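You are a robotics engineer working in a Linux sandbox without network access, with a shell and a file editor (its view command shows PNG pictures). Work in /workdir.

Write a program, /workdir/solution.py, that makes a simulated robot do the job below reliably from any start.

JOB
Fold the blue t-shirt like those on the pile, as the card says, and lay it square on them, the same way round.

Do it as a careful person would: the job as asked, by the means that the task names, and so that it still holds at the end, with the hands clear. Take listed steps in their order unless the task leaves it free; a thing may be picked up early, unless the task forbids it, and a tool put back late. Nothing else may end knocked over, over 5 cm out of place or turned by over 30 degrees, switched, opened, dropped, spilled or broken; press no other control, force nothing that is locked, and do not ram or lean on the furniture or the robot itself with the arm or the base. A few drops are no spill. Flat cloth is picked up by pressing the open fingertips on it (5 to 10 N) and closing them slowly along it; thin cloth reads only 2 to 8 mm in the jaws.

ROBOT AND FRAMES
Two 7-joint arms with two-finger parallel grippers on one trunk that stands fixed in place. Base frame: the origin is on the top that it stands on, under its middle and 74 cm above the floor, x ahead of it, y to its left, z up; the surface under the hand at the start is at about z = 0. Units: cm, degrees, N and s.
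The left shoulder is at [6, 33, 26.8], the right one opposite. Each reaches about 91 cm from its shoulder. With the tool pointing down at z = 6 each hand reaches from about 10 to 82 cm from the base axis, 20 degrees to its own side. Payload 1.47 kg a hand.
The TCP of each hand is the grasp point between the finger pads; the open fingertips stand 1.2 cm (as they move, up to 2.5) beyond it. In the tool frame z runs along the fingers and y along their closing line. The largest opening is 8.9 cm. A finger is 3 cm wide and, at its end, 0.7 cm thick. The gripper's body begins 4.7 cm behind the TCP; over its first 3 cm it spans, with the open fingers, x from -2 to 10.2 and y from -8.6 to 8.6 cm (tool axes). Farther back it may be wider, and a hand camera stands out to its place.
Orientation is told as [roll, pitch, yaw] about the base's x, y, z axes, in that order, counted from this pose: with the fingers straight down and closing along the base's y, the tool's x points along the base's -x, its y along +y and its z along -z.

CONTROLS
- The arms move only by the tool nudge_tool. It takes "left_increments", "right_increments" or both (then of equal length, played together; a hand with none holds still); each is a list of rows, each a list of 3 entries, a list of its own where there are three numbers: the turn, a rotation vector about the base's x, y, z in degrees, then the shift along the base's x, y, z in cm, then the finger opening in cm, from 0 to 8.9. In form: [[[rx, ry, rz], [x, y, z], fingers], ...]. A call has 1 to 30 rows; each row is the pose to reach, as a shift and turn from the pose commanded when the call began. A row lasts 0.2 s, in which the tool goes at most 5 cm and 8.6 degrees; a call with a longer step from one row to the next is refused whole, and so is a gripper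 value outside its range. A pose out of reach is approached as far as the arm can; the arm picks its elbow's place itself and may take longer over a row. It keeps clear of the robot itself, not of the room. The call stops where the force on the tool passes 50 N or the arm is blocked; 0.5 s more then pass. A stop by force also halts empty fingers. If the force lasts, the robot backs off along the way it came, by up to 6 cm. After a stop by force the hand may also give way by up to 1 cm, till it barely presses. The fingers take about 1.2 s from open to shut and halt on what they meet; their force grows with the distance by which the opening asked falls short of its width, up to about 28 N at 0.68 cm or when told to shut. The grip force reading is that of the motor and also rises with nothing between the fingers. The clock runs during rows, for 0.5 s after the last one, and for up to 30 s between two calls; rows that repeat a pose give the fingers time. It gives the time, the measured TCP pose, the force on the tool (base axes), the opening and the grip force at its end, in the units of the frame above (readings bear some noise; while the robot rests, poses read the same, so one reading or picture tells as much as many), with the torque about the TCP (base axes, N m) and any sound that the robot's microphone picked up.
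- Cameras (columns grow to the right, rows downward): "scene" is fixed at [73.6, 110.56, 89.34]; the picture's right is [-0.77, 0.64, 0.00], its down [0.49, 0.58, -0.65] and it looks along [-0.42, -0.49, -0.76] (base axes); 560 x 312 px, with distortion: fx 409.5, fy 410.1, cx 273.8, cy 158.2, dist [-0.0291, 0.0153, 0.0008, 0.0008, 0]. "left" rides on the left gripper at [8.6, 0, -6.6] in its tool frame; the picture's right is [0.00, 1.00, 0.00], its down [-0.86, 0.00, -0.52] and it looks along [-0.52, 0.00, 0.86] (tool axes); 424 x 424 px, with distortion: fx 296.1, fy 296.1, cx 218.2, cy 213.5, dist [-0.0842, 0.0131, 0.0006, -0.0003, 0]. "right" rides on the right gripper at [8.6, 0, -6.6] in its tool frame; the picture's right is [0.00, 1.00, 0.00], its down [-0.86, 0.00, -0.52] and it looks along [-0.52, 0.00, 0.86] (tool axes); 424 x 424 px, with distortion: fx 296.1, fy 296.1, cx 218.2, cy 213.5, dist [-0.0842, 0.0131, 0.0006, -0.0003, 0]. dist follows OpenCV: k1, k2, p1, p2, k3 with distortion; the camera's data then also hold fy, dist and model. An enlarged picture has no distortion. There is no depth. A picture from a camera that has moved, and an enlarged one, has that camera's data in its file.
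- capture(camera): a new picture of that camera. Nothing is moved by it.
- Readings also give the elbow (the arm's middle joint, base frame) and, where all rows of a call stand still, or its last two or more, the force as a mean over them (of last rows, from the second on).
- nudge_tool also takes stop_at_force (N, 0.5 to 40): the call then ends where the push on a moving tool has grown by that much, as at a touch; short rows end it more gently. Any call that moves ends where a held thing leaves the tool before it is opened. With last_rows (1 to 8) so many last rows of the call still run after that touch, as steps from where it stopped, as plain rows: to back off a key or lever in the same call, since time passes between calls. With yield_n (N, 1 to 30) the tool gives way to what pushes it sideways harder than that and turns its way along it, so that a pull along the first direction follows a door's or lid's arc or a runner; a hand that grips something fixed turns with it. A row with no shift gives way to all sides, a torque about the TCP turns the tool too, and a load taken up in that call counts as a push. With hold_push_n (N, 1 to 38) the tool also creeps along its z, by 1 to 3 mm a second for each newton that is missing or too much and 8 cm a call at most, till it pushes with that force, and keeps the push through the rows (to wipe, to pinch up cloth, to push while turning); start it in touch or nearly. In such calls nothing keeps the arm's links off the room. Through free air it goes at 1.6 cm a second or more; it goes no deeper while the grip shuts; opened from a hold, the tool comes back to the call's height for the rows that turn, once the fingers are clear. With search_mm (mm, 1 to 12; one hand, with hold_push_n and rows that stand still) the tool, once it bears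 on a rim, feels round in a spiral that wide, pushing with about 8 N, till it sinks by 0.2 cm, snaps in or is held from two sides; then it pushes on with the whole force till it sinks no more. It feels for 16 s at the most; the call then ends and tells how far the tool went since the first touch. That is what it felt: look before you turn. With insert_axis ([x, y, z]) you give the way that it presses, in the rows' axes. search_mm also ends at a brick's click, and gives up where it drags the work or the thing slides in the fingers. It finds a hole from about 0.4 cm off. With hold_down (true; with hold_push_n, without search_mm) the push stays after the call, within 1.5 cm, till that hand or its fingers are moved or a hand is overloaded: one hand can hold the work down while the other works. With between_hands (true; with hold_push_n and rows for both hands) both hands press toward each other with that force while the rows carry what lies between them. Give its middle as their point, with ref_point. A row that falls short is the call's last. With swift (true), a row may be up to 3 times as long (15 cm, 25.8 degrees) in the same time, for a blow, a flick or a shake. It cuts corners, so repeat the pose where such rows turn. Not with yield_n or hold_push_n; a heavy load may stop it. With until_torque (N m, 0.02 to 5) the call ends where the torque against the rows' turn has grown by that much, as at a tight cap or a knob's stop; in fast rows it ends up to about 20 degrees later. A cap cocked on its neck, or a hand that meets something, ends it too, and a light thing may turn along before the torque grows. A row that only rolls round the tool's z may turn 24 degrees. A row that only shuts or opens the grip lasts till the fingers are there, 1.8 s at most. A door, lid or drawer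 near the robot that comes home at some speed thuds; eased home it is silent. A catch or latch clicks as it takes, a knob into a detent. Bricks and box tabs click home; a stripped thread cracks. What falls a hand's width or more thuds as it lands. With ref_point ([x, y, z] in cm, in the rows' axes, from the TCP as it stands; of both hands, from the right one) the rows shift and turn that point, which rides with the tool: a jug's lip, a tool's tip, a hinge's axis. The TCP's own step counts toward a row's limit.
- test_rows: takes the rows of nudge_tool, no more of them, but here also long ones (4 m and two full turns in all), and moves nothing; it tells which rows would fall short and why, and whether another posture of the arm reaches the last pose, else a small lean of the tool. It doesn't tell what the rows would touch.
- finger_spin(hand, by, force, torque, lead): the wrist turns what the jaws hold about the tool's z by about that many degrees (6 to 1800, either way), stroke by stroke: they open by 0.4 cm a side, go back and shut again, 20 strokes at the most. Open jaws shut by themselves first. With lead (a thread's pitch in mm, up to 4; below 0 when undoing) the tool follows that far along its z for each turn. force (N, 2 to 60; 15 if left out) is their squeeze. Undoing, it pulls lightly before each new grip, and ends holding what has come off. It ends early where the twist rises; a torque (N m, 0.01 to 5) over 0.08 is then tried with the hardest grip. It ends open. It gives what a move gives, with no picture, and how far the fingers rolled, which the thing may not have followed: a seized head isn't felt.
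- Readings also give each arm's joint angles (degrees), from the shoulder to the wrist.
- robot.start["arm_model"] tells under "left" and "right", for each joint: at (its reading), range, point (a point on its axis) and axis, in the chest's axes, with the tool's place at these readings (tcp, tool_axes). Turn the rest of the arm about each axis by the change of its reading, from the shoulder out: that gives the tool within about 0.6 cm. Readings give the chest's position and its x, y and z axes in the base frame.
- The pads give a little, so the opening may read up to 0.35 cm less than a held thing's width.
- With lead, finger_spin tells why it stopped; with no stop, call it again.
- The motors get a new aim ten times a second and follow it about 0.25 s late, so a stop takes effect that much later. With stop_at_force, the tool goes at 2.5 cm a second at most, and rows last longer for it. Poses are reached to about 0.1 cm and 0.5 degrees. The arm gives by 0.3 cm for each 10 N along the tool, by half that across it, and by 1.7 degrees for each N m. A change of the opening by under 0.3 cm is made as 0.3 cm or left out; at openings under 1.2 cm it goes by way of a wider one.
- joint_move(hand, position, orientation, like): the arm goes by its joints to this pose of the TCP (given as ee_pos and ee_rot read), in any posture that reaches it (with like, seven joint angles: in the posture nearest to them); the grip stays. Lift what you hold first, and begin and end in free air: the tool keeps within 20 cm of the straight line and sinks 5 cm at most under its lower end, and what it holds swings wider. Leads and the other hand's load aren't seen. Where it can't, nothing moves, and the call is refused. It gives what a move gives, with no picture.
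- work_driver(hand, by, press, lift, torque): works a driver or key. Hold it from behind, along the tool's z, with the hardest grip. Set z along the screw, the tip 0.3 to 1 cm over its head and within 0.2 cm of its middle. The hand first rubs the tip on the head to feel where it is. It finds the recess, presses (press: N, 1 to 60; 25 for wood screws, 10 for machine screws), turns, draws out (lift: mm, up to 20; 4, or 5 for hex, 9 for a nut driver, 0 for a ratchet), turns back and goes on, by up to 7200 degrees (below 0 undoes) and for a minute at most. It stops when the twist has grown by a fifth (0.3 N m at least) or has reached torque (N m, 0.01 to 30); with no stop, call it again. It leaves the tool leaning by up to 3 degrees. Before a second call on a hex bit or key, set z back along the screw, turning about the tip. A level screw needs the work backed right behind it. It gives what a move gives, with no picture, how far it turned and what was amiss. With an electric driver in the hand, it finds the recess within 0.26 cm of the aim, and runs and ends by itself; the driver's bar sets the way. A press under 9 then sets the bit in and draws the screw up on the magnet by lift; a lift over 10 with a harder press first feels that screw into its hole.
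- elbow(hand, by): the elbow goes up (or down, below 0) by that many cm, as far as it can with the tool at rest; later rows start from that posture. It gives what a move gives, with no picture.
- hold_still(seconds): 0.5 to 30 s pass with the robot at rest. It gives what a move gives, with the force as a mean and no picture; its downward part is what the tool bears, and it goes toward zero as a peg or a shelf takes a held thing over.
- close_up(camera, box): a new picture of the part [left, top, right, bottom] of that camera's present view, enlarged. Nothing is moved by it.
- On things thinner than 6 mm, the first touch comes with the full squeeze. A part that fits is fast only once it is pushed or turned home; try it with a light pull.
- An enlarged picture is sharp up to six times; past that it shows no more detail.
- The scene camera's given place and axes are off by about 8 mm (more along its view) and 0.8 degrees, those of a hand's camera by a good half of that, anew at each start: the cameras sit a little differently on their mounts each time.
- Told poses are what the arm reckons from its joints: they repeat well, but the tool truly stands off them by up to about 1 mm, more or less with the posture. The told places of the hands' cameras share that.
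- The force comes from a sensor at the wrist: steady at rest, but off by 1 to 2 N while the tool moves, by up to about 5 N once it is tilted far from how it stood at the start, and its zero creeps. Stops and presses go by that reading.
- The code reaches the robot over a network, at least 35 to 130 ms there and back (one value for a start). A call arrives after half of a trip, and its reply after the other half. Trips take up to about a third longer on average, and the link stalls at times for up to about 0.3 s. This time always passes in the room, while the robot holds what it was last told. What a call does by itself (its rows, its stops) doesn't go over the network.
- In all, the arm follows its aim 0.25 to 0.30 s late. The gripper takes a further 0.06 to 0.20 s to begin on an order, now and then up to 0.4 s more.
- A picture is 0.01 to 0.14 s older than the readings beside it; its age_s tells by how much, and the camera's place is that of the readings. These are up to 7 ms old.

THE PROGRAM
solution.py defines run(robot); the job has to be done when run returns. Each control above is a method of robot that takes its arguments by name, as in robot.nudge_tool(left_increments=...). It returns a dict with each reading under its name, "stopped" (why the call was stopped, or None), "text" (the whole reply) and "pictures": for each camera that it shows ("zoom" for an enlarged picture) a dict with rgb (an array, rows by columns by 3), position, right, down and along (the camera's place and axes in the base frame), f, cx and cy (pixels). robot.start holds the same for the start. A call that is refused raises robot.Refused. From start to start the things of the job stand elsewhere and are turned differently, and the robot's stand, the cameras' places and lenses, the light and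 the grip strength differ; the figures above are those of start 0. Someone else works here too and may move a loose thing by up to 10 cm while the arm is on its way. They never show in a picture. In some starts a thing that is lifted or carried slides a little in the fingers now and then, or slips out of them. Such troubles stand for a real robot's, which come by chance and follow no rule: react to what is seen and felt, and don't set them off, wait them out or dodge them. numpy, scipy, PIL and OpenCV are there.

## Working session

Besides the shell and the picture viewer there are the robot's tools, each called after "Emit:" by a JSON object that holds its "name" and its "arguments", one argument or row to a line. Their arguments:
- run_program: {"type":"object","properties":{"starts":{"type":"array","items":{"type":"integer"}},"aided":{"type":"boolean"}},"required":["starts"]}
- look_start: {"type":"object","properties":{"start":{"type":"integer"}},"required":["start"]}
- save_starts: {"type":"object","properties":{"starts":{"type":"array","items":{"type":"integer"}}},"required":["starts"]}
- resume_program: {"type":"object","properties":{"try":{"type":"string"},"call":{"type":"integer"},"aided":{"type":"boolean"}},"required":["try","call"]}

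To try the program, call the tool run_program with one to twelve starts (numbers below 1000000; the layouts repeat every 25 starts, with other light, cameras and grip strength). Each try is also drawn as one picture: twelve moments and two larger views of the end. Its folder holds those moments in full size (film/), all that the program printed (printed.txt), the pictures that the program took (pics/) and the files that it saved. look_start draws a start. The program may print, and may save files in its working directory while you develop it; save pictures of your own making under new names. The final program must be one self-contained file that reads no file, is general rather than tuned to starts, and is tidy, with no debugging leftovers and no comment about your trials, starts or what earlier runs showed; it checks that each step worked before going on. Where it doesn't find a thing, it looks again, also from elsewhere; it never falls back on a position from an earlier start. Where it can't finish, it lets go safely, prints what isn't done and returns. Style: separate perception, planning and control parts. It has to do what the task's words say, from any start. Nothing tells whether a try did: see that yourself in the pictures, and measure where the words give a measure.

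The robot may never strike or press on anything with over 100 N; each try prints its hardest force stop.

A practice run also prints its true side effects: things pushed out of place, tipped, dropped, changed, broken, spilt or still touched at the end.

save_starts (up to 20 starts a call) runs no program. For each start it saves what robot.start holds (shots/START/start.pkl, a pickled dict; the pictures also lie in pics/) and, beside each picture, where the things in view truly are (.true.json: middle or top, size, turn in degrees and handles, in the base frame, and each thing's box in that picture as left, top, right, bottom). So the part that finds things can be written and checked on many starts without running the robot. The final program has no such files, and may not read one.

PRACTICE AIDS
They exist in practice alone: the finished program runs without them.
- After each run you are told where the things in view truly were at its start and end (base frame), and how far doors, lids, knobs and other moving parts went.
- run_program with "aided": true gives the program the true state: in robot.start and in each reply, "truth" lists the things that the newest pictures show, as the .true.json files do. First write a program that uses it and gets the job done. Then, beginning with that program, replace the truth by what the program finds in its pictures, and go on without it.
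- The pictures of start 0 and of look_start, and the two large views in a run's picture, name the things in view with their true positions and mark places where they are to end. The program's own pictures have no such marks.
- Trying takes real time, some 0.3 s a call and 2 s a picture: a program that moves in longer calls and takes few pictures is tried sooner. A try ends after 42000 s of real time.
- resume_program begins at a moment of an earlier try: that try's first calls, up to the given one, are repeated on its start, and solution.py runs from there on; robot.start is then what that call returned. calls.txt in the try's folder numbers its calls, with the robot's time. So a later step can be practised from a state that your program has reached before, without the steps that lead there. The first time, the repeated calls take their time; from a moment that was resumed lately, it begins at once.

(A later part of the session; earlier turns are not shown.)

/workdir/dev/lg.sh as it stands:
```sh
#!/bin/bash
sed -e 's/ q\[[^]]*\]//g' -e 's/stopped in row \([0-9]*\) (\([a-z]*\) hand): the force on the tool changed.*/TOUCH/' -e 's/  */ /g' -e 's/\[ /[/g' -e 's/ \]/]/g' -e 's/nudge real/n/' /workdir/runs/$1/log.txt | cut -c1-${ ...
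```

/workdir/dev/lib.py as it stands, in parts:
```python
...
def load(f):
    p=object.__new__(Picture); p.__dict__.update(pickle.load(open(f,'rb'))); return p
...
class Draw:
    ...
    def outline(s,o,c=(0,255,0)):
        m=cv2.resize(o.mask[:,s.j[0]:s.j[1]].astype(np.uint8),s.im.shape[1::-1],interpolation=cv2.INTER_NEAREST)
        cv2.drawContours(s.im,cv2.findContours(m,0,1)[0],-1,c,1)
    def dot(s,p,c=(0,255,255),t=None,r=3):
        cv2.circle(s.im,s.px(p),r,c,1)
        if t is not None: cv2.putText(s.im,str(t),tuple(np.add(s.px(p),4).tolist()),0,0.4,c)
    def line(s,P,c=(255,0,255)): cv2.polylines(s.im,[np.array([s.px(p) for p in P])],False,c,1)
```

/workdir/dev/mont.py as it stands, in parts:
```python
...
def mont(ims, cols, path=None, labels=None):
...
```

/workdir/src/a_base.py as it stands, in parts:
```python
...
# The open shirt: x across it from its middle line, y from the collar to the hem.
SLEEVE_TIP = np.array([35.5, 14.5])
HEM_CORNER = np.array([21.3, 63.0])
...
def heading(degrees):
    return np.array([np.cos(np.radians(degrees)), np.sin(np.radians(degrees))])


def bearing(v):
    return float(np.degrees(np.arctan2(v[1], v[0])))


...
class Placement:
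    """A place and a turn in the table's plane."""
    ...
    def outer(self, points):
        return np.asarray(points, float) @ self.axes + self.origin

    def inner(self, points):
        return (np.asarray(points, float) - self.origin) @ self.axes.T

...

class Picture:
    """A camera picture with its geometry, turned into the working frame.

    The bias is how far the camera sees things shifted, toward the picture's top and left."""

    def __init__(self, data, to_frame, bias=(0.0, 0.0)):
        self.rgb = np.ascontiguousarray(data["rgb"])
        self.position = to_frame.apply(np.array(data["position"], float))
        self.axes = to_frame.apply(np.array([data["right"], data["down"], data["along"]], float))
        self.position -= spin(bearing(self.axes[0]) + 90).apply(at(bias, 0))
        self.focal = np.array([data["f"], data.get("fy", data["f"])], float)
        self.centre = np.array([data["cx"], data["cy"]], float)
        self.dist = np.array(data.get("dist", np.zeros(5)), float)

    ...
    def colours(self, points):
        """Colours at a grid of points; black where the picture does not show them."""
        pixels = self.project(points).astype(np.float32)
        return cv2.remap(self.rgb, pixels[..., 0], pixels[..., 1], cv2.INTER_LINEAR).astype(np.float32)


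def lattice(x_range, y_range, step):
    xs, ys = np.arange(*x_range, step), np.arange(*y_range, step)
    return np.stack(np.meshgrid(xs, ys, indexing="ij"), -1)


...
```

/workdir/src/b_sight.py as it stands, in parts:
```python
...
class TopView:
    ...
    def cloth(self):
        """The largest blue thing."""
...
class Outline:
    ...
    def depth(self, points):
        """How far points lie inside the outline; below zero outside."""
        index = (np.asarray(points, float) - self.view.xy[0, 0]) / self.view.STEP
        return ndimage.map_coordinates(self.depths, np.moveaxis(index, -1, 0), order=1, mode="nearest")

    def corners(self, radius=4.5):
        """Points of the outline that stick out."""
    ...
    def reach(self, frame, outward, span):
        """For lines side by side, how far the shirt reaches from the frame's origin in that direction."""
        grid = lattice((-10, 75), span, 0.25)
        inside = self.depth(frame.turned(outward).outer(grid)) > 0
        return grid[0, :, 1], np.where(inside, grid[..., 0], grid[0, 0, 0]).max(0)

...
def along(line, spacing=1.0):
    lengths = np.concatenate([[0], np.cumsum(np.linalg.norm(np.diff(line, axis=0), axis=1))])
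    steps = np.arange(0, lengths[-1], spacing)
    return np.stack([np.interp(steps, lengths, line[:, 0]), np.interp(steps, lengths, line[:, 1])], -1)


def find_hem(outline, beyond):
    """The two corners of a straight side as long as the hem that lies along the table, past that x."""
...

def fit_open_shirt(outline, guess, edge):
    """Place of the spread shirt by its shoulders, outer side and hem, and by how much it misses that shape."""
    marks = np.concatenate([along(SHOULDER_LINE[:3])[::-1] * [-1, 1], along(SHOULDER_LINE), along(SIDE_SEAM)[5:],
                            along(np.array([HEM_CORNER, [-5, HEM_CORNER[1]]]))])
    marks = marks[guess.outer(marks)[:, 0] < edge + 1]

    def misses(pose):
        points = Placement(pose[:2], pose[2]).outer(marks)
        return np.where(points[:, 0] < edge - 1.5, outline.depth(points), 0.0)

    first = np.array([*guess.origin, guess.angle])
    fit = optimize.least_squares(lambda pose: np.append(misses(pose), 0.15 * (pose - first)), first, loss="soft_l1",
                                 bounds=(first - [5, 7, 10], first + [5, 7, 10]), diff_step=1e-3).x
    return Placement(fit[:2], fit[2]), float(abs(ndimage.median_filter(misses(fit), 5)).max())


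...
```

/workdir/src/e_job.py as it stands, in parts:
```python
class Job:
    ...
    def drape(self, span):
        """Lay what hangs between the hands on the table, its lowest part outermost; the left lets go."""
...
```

View /workdir/v/a.png

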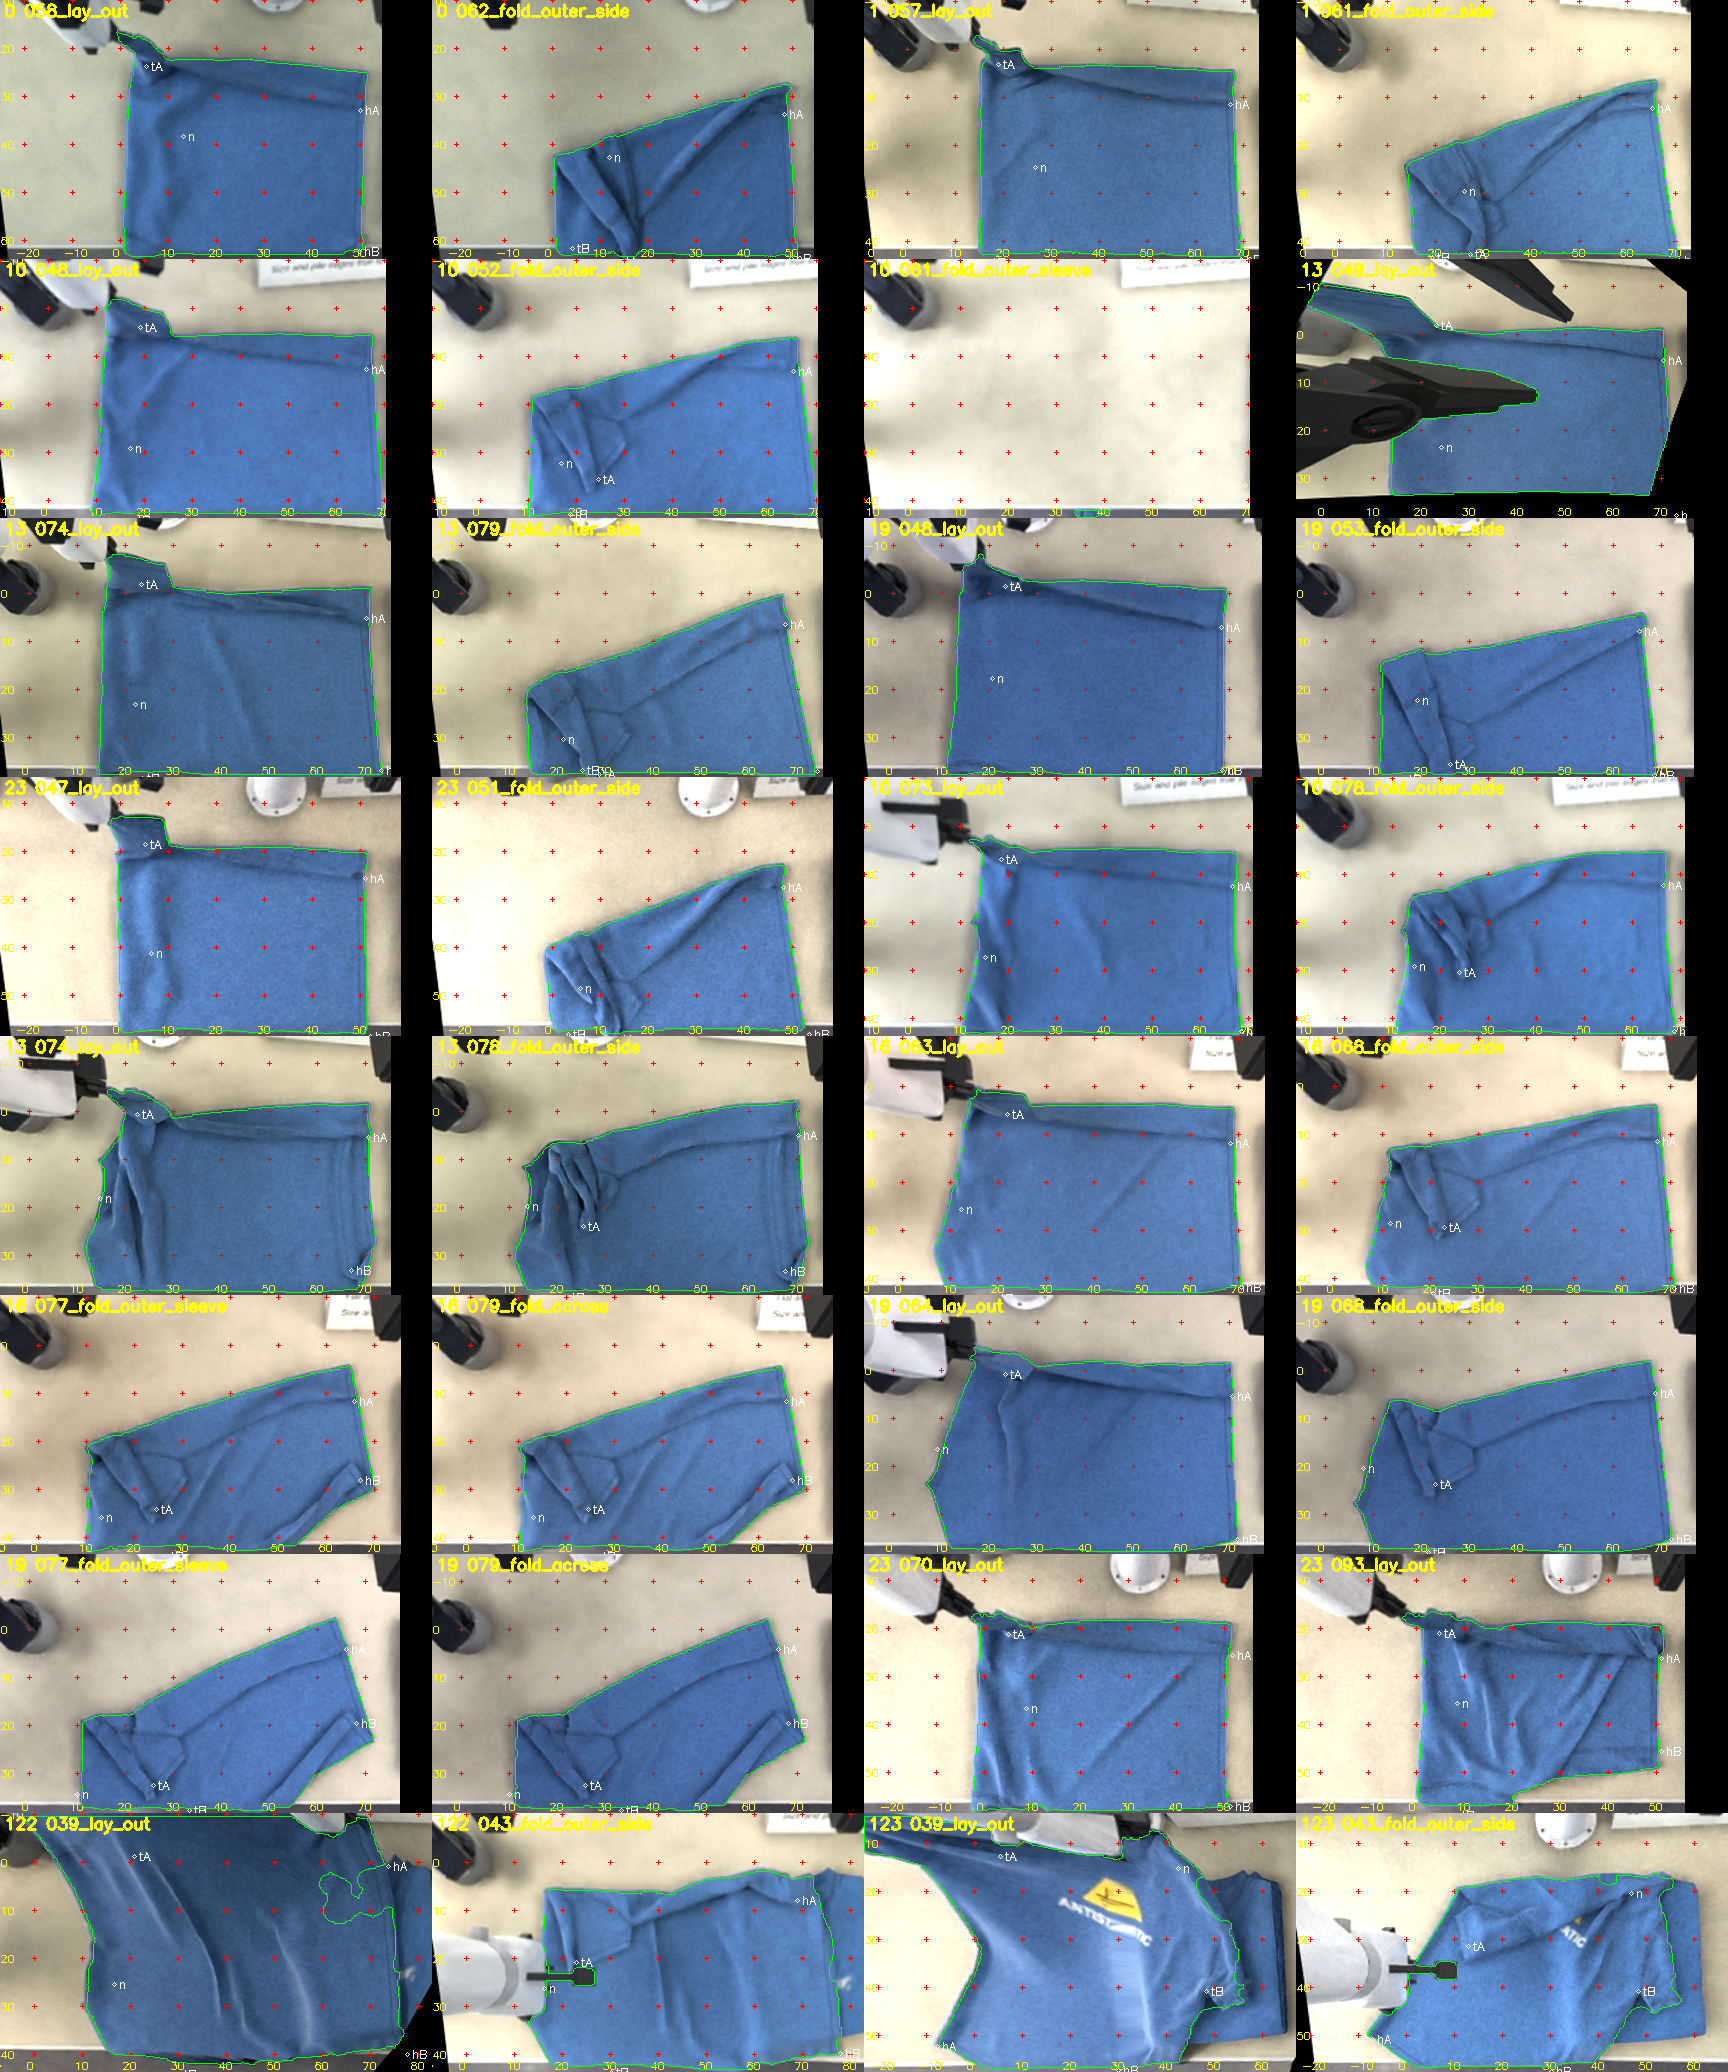

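```bash
cd /workdir && cat dev/e6.py | head -60; dev/lg.sh 008_start19 220 | tail -60
```

```text
def pinch2(j,spots,force=5):
    a=j.arms
    a.move({h:Aim(at(p,14),y,o,l) for h,(p,y,o,l) in spots.items()},{h:Aim(at(v[0],j.floor(v[0])+2.2)) for h,v in spots.items()})
    for h,v in spots.items():
        a.move({h:Aim(at(v[0],-0.3)),'speed':2.5},stop_at_force=force)
    a.move({h:Aim(a.aims[h].tip-0.12*UP) for h in spots},{h:Aim(opening=0) for h in spots})

def look(j,tag,x,y,park=True):
    a=j.arms
    st={'left':Aim([x,y,52],0,8.9,[-22,0])}
    if park: st['right']=j.park()
    a.move(st); p=a.picture('left'); snap(tag,p)
    u=np.clip(p.project([x,y,2]),130,294); z=a.close_up('left',[*(u-130),*(u+130)]); snap(tag+'z',z); truth(a,tag)
    xy=lattice((-20,45),(0,110),0.3)
    pr=find_prints(p.colours(raised(xy,3.5)),xy,0.3); log('prints',[(q.origin,q.angle) for q in pr])
    return min(pr,key=lambda q:q.origin[1])
def run(robot):
    j=Job(robot); a=j.arms; log(time.ctime())
    a.set_frame(-45.27); j.Xe=35.53; j.pile=Placement([11.5,87.5],3.0); j.Y0=6
    a.aims={'left':Aim(a.tip('left'),0,8.9,[-18,0]),'right':j.park()}
    sg={'left':-1,'right':1}; c={'left':np.array([4.6,14.0]),'right':np.array([29.0,15.3])}
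    pinch2(j,{h:(c[h],0,3.5,0) for h in HANDS})
    def both(d,z,l=0,sp=18): return {**{h:Aim(at(c[h]+d,z),lean=[0,l]) for h in HANDS},'speed':sp}
    a.move(both([0,0],4),both([3,-12],5,20,12)); a.picture('scene'); truth(a,'slid')
    a.move(both([2.3,-5],11,25),both([0,18],12,25)); a.picture('scene')
    a.move(both([-2,36],10,25),both([-3,47.5],2.5,10)); a.picture('scene')
    a.move({h:Aim(opening=4) for h in HANDS},both([-3,50],6),both([-3,50],14))
    q=look(j,'pack',15,48)
    p=q.outer([0,12.8]); pinch2(j,{'left':(p,q.angle+90-90,4,0)})
    for z in (9,15):
        a.move({'left':Aim(at(p,z))}); a.picture('scene')
    goal=j.pile.outer([2.1,12.8]); L=22
    a0=q.angle+90; axle=p-L*heading(a0); axle+=heading(a0)*(goal[0]+2-axle[0])/heading(a0)[0]
    a.move(*[{'left':Aim(at(axle+L*heading(t),15),t-90),'speed':14} for t in np.linspace(a0,93,7)]); a.picture('scene')
    a.move({'left':Aim(at(goal-[0,18],15)),'speed':12}); a.picture('scene')
    a.move({'left':Aim(at(goal,5)),'speed':10}); a.picture('scene')
    j.release(['left'])
    look(j,'end',12,78,False); a.picture('scene')
#1 joint real 2 t=3.6 | r [32. -40. 35.] F[0. -0.1 0.2] o8.88 
#2 joint real 2 t=7.2 | l [37. 40. 57.9] F[0. 0.2 0.2] o8.88 
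#3 capture left
site -45.26847693006814 35.532267612583496 [10.6 85.3] 0.9845791436174309 6
#4 n 1 t=9.9 | l [15.5 41.9 58.1] F[0. -0.4 0.4] o8.88 | r [55.2 -4. 35.1] F[-0.1 0.1 -0.1] o8.88 
#5 capture left
#6 close_up left
#7 close_up left
TRUTH ref [15.4 39.6 0.3] [18.2 34.9 0.2] [5. 34.3 0.1] [7.3 52.6 0.1] [12. 40.4 0.9] open 0.13 top 11.4 {}
#8 n 2 t=13.8 | l [11.6 88.8 42.] F[-0.3 0.3 0.4] o8.88 
#9 n 6 t=18.2 | r [5.2 28.4 1.5] F[-0.3 -0. 0.1] o3.52 
#10 n 19 t=19.7 | r [5.1 28.4 0.4] F[-0.1 0.4 2.] o3.52 TOUCH
#11 n 26 t=21.5 | r [5.1 28.4 0.4] F[0.3 -0.3 4.5] o0.69 
#12 n 95 t=28.1 | r [14.9 58.6 76.] F[0.1 -1.6 1.8] o0.64 right hand out of reach, approached as far as the arm can: row 29 (row 29: the arm is stretched; short by 4.3 cm and 1.0 degrees)
#13 n 50 t=31.9 | r [17.7 32.9 48.5] F[0.4 0.2 -1.1] o0.6 
#14 capture left
TRUTH tail [13.3 48.6 0.2] [14.7 29.6 10.] [16.3 31.2 39.3] [23.7 40.3 0.1] [13.1 36.8 17.9] open 0.1 top 50.6 {}
#15 capture scene
held 2 tail 0
#16 n 52 t=36.5 | l [13.7 47.2 1.5] F[0. 0. 0.1] o3.47 
#17 n 18 t=38.1 | l [13.8 47.2 0.2] F[0.2 0.1 1.5] o3.52 TOUCH
#18 n 21 t=39.9 | l [13.8 47.1 0.2] F[0.7 -0.4 2.8] o0.28 
CKPT diag 18
#19 n 53 t=43.7 | l [31.5 58. 51.8] F[0.2 -0.5 -0.9] o0.28 | r [31.6 4. 52.] F[0.3 0.7 -0.8] o0.6 
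#20 n 60 t=47.9 | l [31.5 66.1 51.9] F[0. -1.1 -0.6] o0.28 TOUCH
#21 capture scene
#22 capture left
TRUTH taut [31.4 67.6 52.3] [28.6 43.8 41.2] [31.2 5.3 41.3] [32.7 45.4 10.3] [33.2 38.1 46.] open 0.15 top 53.8 {}
#23 n 57 t=51.8 | l [-0.4 65.1 7.1] F[-0.2 -0.2 -0.3] o0.28 | r [13.9 6. 4.1] F[0.4 0.1 -0.1] o0.53 
#24 n 13 t=53.2 | l [-0.6 65. 19.1] F[0.1 -0.1 -0.5] o3.47 | r [14.1 6. 15.9] F[-0.4 -0.1 -0.7] o3.52 
#25 n 8 t=58.3 | l [15.5 42.1 57.9] F[-0.1 0.1 0.5] o8.83 | r [55.1 -4. 35.1] F[-0.4 0.1 0.1] o8.88 
#26 capture left
#27 close_up left
#28 close_up left
TRUTH diag [-1.4 67.4 0.6] [-0.1 42.6 1.3] [10.5 5.6 0.1] [20.9 45.8 2.3] [6.2 38.5 6.1] open 0.24 top 6.3 {}
next 3
CKPT diaglaid 28
#29 n 6 t=62.9 | l [-0.9 65.9 1.5] F[0. 0. -0.4] o3.45 | r [19.4 46. 1.6] F[-0.1 0.1 0.4] o3.52 
#30 n 15 t=64.5 | l [-0.8 65.9 0.2] F[-0. 0.1 1.4] o3.47 TOUCH
#31 n 16 t=66.0 | r [19.4 45.9 0.5] F[0.1 0.4 1.6] o3.52 TOUCH
#32 n 69 t=71.8 | l [-0.7 65.9 0.3] F[0.2 -0.2 2.7] o0.44 | r [19.5 45.9 0.5] F[0.8 0.1 2.9] o0.48 
#33 n 51 t=76.8 | l [17.4 53.1 54.9] F[0.1 -0.7 -0.3] o0.44 | r [28.7 8.3 66.6] F[-0.1 0.6 -0.6] o0.44 right hand out of reach, approached as far as the arm can: row 20 (row 20: the arm is stretched; short by 1.2 cm and 
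#34 capture scene
TRUTH hang [17.4 54.5 55.3] [16.8 54.5 13.4] [30.4 8.3 0.4] [28.8 8.6 66.6] [32.8 7.4 31.7] open 0.11 top 67.6 {}
#35 n 46 t=81.6 | l [-4.5 67. 20.] F[-0.4 -2.3 0.] o0.44 | r [-4.3 15.1 31.9] F[0.1 2.1 -1.] o0.39 
#36 capture scene
#37 capture left
TRUTH drag [-4.6 68.5 20.4] [11.9 64.2 0.2] [20.4 14.8 0.1] [-4.2 15.5 31.8] [9.7 10.9 0.9] open 0.41 top 32.8 {}
#38 n 28 t=84.5 | l [3.6 67. 6.] F[0.1 -1.8 -0.2] o0.44 | r [15.4 14.9 3.1] F[-0.8 1.9 0.] o0.39 
#39 n 12 t=85.8 | l [3.4 67. 18.] F[-0.1 0.4 -0.2] o3.45 | r [15.6 15. 14.9] F[0.1 -0.2 -0.1] o3.47 
#40 n 2 t=89.0 | l [15.6 41.9 58.] F[-0.1 0.4 -0.2] o8.88 | r [55.1 -4. 35.] F[-0.1 0.1 0.2] o8.88 
#41 capture left
#42 close_up left
#43 close_up left
TRUTH side [5.7 68.1 0.2] [11.9 64.2 0.2] [20.4 14.9 0.1] [15.6 16.3 2.7] [10.3 11.2 0.2] open 0.41 top 4.5 {}
CKPT side 43
```

```bash
cd /workdir && python - <<'E'
import re
def sub(f,a,b,n=1):
    s=open(f).read(); assert s.count(a)>=1,(f,a); open(f,'w').write(s.replace(a,b) if n==0 else s.replace(a,b,n))
def between(f,a,b,new):
    s=open(f).read(); i=s.index(a); j=s.index(b,i); open(f,'w').write(s[:i]+new+s[j:])
A,B,C,D,E=['src/'+x for x in('a_base.py','b_sight.py','c_plan.py','d_control.py','e_job.py')]
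between(A,'SLEEVE_TIP =','WIDE =','''SHOULDER = np.array([13.7, 3.3])
SLEEVE_TIP = np.array([35.5, 14.5])
HEM_CORNER = np.array([22.5, 63.0])
SHOULDER_LINE = np.array([[0, 2.0], [7.6, 0.3], [9.0, 1.5], SHOULDER, [19.0, 5.5], SLEEVE_TIP])
SIDE_SEAM = np.array([[23.0, 27.0], HEM_CORNER])
SHOULDER_GRIP = np.array([13.7, 5.3])
FOLD_HALF = 14.0
FOLD_TRAVEL = 58.0

''')
sub(A,'''        self.rgb = np.ascontiguousarray(data["rgb"])
''','''        self.rgb = balanced(np.asarray(data["rgb"], np.float32))
''')
sub(A,'''class Picture:
''','''def balanced(rgb):
    """The picture without its colour cast, so that the pale table top comes out grey."""
    light = rgb.sum(-1)
    pale = np.median(rgb[light >= np.percentile(light, 70)], axis=0) + 1
    return np.ascontiguousarray(rgb * pale.mean() / pale)


class Picture:
''')
sub(A,'cv2.INTER_LINEAR).astype(np.float32)','cv2.INTER_LINEAR)')
sub(B,'def fit_open_shirt(','''def find_shoulder(outline, tip):
    """Place of the shirt if that corner is a sleeve's tip, with its shoulder and the collar lying flat before it."""
    seam = SLEEVE_TIP - SHOULDER
    ring = tip + np.linalg.norm(seam) * heading(np.arange(-75.0, -135.0, -0.5)).T
    turn = Placement([0, 0], bearing(tip - ring[(outline.depth(ring) > 0).argmax()]) - bearing(seam))
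    shirt = Placement(tip - turn.outer(SLEEVE_TIP), turn.angle)
    marks = np.concatenate([along(SHOULDER_LINE[:2]) * [-1, 1], along(SHOULDER_LINE)])
    return shirt if abs(outline.depth(shirt.outer(marks))).max() < 2.5 else None


def fit_open_shirt(''')
E
cat > dev/sh.py <<'E'
from lib import *
import types
def outline_of(f):
    z=np.load(f); v=object.__new__(TopView); v.rgb=z['rgb'].astype(np.float32); h,w=v.rgb.shape[:2]
    v.xy=lattice((0,h*.25),(0,w*.25),.25)+z['o']; v.rgb=balanced(v.rgb); return v.cloth(),z['P']
if __name__=='__main__':
  ims=[];names=[]
  for f in [x for g in sys.argv[1:] for x in sorted(glob.glob('/workdir/runs/'+g+'/top_*drape.npz'))]:
    o,P=outline_of(f); c=max(o.corners(),key=lambda c:c.origin[0]-0.1*c.width); tip=c.origin
    seam = SLEEVE_TIP - SHOULDER
    ring = tip + np.linalg.norm(seam) * heading(np.arange(-75.0, -135.0, -0.5)).T
    turn = Placement([0, 0], bearing(tip - ring[(o.depth(ring) > 0).argmax()]) - bearing(seam))
    s = Placement(tip - turn.outer(SLEEVE_TIP), turn.angle)
    marks = np.concatenate([along(SHOULDER_LINE[:2])[::-1] * [-1, 1], along(SHOULDER_LINE)])
    d=o.depth(s.outer(marks)); print(f[14:],round(s.angle),round(c.width),d.min().round(1),d.max().round(1),'neck',s.inner(P[4,:2]),'tB',s.inner(P[2,:2]),bool(find_shoulder(o,tip)),bool(find_hem(o,o.view.xy[-1,0,0]-24)))
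    if not find_hem(o,o.view.xy[-1,0,0]-24):
        y=o.view.xy[0,0,1]; D=Draw(o.view,(y+21,y+111),1.5); D.outline(o); D.line(s.outer(marks)); D.dot(s.outer(SHOULDER_GRIP)); ims.append(D.im); names.append(f[14:-4])
  mont(ims,3,'/workdir/v/a.png',names)
E
cd dev && python sh.py '017_*' '019_*'
```

```text
017_start0/top_039_drape.npz 50 114 -2.2 1.1 neck [-1.7  2. ] tB [34.  12.5] True False
017_start0/top_048_drape.npz 62 113 -0.3 4.9 neck [ 4.8 26. ] tB [34.5 39.3] False True
017_start1/top_038_drape.npz 50 116 -1.6 1.0 neck [-1.9  1.8] tB [34.1 12.5] True False
017_start1/top_047_drape.npz 61 109 -0.7 5.8 neck [ 3.1 27.4] tB [33.2 42.6] False True
017_start10/top_038_drape.npz 65 98 -0.6 5.1 neck [ 4.1 30. ] tB [33.4 45.3] False True
017_start13/top_038_drape.npz 64 107 -0.5 5.4 neck [ 3.7 29.6] tB [32.2 44.6] False True
017_start13/top_063_drape.npz 78 112 -41.1 -0.2 neck [45.7 42.8] tB [73.6 50.9] False True
017_start19/top_037_drape.npz 78 111 -42.5 -0.2 neck [48.3 39.9] tB [78.6 51.3] False True
017_start23/top_037_drape.npz 63 115 -0.4 5.3 neck [ 7.4 26.4] tB [31.6 41.4] False True
019_start10/top_041_drape.npz 47 112 -1.3 1.3 neck [-2.2  1.6] tB [33.7 12.8] True False
019_start10/top_050_drape.npz 62 110 -0.1 5.7 neck [ 2.4 28.7] tB [31.8 43.3] False True
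019_start13/top_041_drape.npz 50 119 -1.0 1.3 neck [-1.8  1.2] tB [33.8 12.8] True False
019_start13/top_050_drape.npz 63 104 -0.4 5.5 neck [ 2.5 28. ] tB [32.4 40.6] False True
019_start16/top_039_drape.npz 78 104 -44.3 -0.2 neck [54.5 46.7] tB [81.4 53.7] False True
019_start19/top_040_drape.npz 78 110 -40.0 -0.2 neck [46.9 40. ] tB [73.2 51.9] False True
019_start23/top_038_drape.npz 50 111 -1.1 1.0 neck [-1.  1.] tB [34.5 13. ] True False
019_start23/top_047_drape.npz 60 107 -0.4 5.6 neck [ 5.4 25.6] tB [33.8 41.7] False True
019_start3/top_040_drape.npz 58 127 -12.7 0.4 neck [38.2 21.2] tB [47.4 37. ] False False
019_start3/top_058_drape.npz 47 108 -4.4 6.2 neck [ -7.4 -10.4] tB [16.8  8.1] False False
019_start3/top_068_drape.npz 47 77 -0.5 9.0 neck [-21.9  -8.5] tB [ -4.3 -19.4] False False
```

View /workdir/v/a.png

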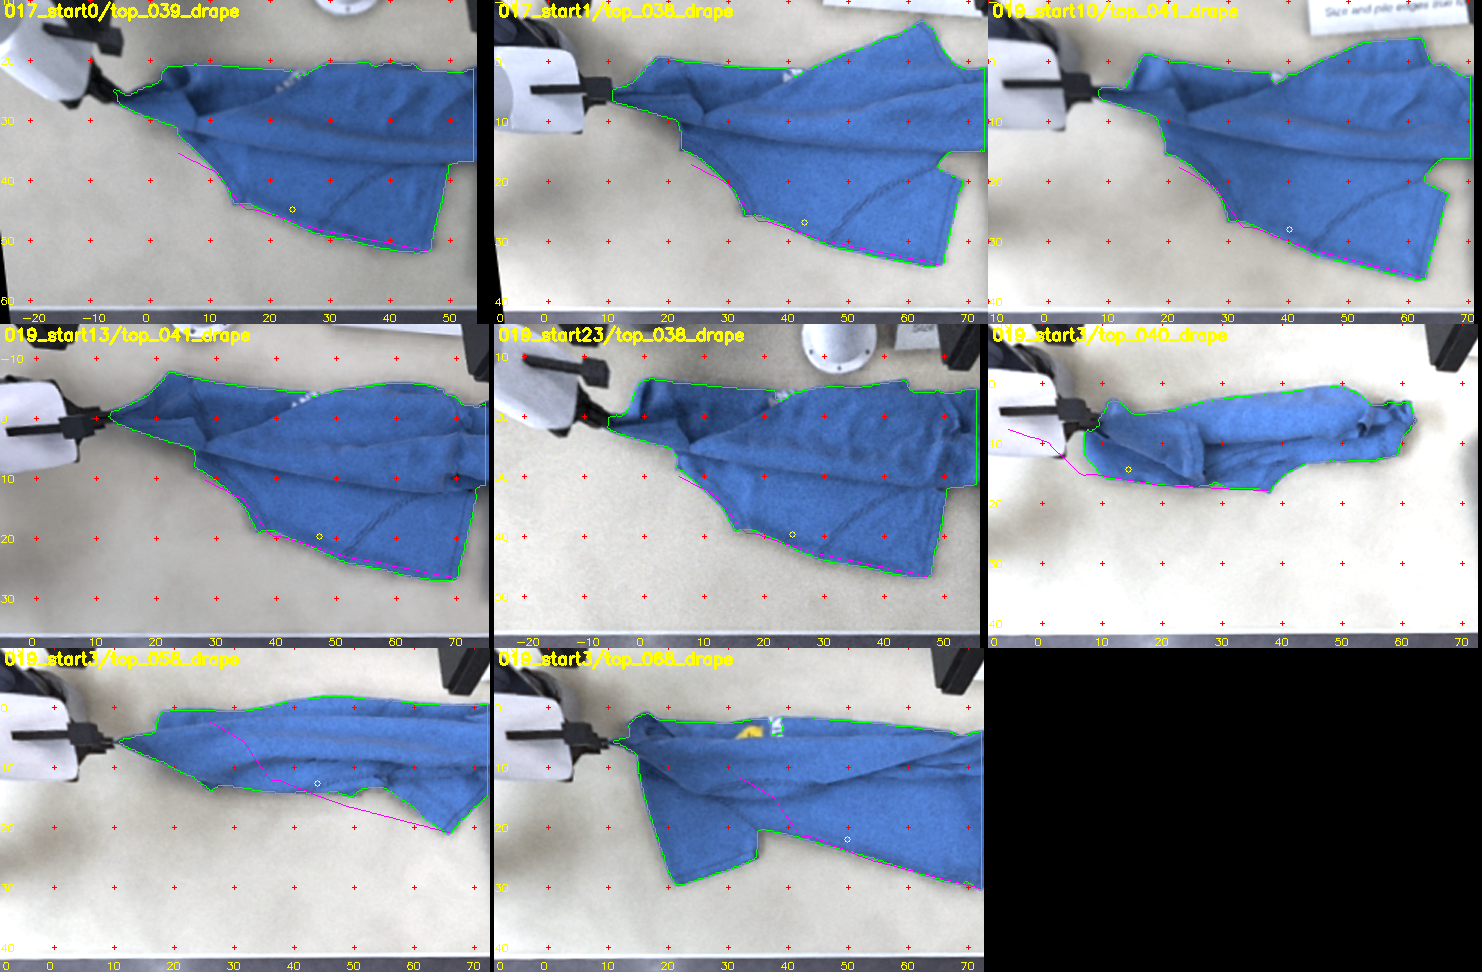

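```bash
cd /workdir && cat > dev/ed.py <<'E'
import os
os.chdir('/workdir')
def sub(f,a,b,n=1):
    s=open(f).read(); assert s.count(a)>=1,(f,a); open(f,'w').write(s.replace(a,b) if n==0 else s.replace(a,b,n))
def between(f,a,b,new):
    s=open(f).read(); i=s.index(a); j=s.index(b,i) if b else len(s); open(f,'w').write(s[:i]+new+s[j:])
A,B,C,D,E=['src/'+x for x in('a_base.py','b_sight.py','c_plan.py','d_control.py','e_job.py')]
E
cd dev && python - <<'E'
from sh import *
S=[]
for f in ['017_start0/top_039','017_start1/top_038','019_start10/top_041','019_start13/top_041','019_start23/top_038']:
    o,P=outline_of('/workdir/runs/'+f+'_drape.npz'); c=max(o.corners(),key=lambda c:c.origin[0]-0.1*c.width); s=find_shoulder(o,c.origin)
    s=Placement(s.outer([-1.3,0]),s.angle)
    u,v=o.reach(Placement(s.outer([0,10]),s.angle),-90,(-10,37)); S.append(10-v)
for i in range(0,len(u),4): print(u[i],np.array(S)[:,i])
E
```

```text
-10.0 [3.2 2.8 1.8 2.8 3. ]
-9.0 [3.5 1.8 0.8 1.5 3. ]
-8.0 [3.  1.5 1.  1.  2.8]
-7.0 [2.8 2.  1.5 1.5 1.2]
-6.0 [2.8 2.2 1.8 1.5 1.5]
-5.0 [2.8 2.2 2.  1.5 1.5]
-4.0 [2.8 2.2 2.  1.8 1.5]
-3.0 [2.5 2.2 2.  1.5 1.5]
-2.0 [2.5 2.2 2.  1.8 1.5]
-1.0 [2.5 2.  2.  1.5 1.5]
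0.0 [2.2 2.  2.  1.5 1.5]
1.0 [2.2 2.  1.8 1.2 1.5]
2.0 [2.  1.8 1.8 1.2 1.2]
3.0 [1.8 1.5 1.5 1.  1.2]
4.0 [1.5 1.2 1.  0.2 1. ]
5.0 [1.  0.5 0.5 0.  0.5]
6.0 [ 0.2  0.2 -0.2 -0.2  0.2]
7.0 [ 0.2  0.   0.   0.2 -0.2]
8.0 [1.  1.  0.8 1.  0.5]
9.0 [1.8 1.5 1.5 1.5 1.5]
10.0 [2.  2.  1.8 1.8 2. ]
11.0 [2.2 2.2 2.2 2.  2.2]
12.0 [2.5 2.5 2.5 2.2 2.2]
13.0 [2.8 2.8 2.8 2.8 2.8]
14.0 [3.  3.2 3.  3.  3. ]
15.0 [3.2 3.2 3.5 3.2 3.2]
16.0 [3.5 3.8 3.8 3.5 3.5]
17.0 [4.  4.  4.  3.8 3.8]
18.0 [4.  4.2 4.2 4.  4. ]
19.0 [4.5 4.5 4.5 4.2 4.2]
20.0 [4.8 4.8 4.8 4.5 4.8]
21.0 [5.2 5.2 5.  5.  5. ]
22.0 [5.5 5.5 5.5 5.5 5.5]
23.0 [6.2 6.2 6.2 6.  6. ]
24.0 [6.8 7.  6.8 6.5 6.5]
25.0 [7.2 7.5 7.2 7.  7.5]
26.0 [7.8 7.8 8.  7.8 8. ]
27.0 [8.2 8.2 8.5 8.2 8.5]
28.0 [8.8 8.8 9.  8.8 9.2]
29.0 [9.2 9.5 9.8 9.  9.8]
30.0 [ 9.8 10.  10.2  9.5 10.2]
31.0 [10.2 10.5 10.8 10.  10.5]
32.0 [10.8 11.  11.2 10.8 11. ]
33.0 [11.2 11.8 11.8 11.2 11.8]
34.0 [12.2 12.  12.2 11.8 12.2]
35.0 [13.  12.5 12.8 12.8 13. ]
36.0 [13.8 13.5 13.5 13.5 13.8]
```

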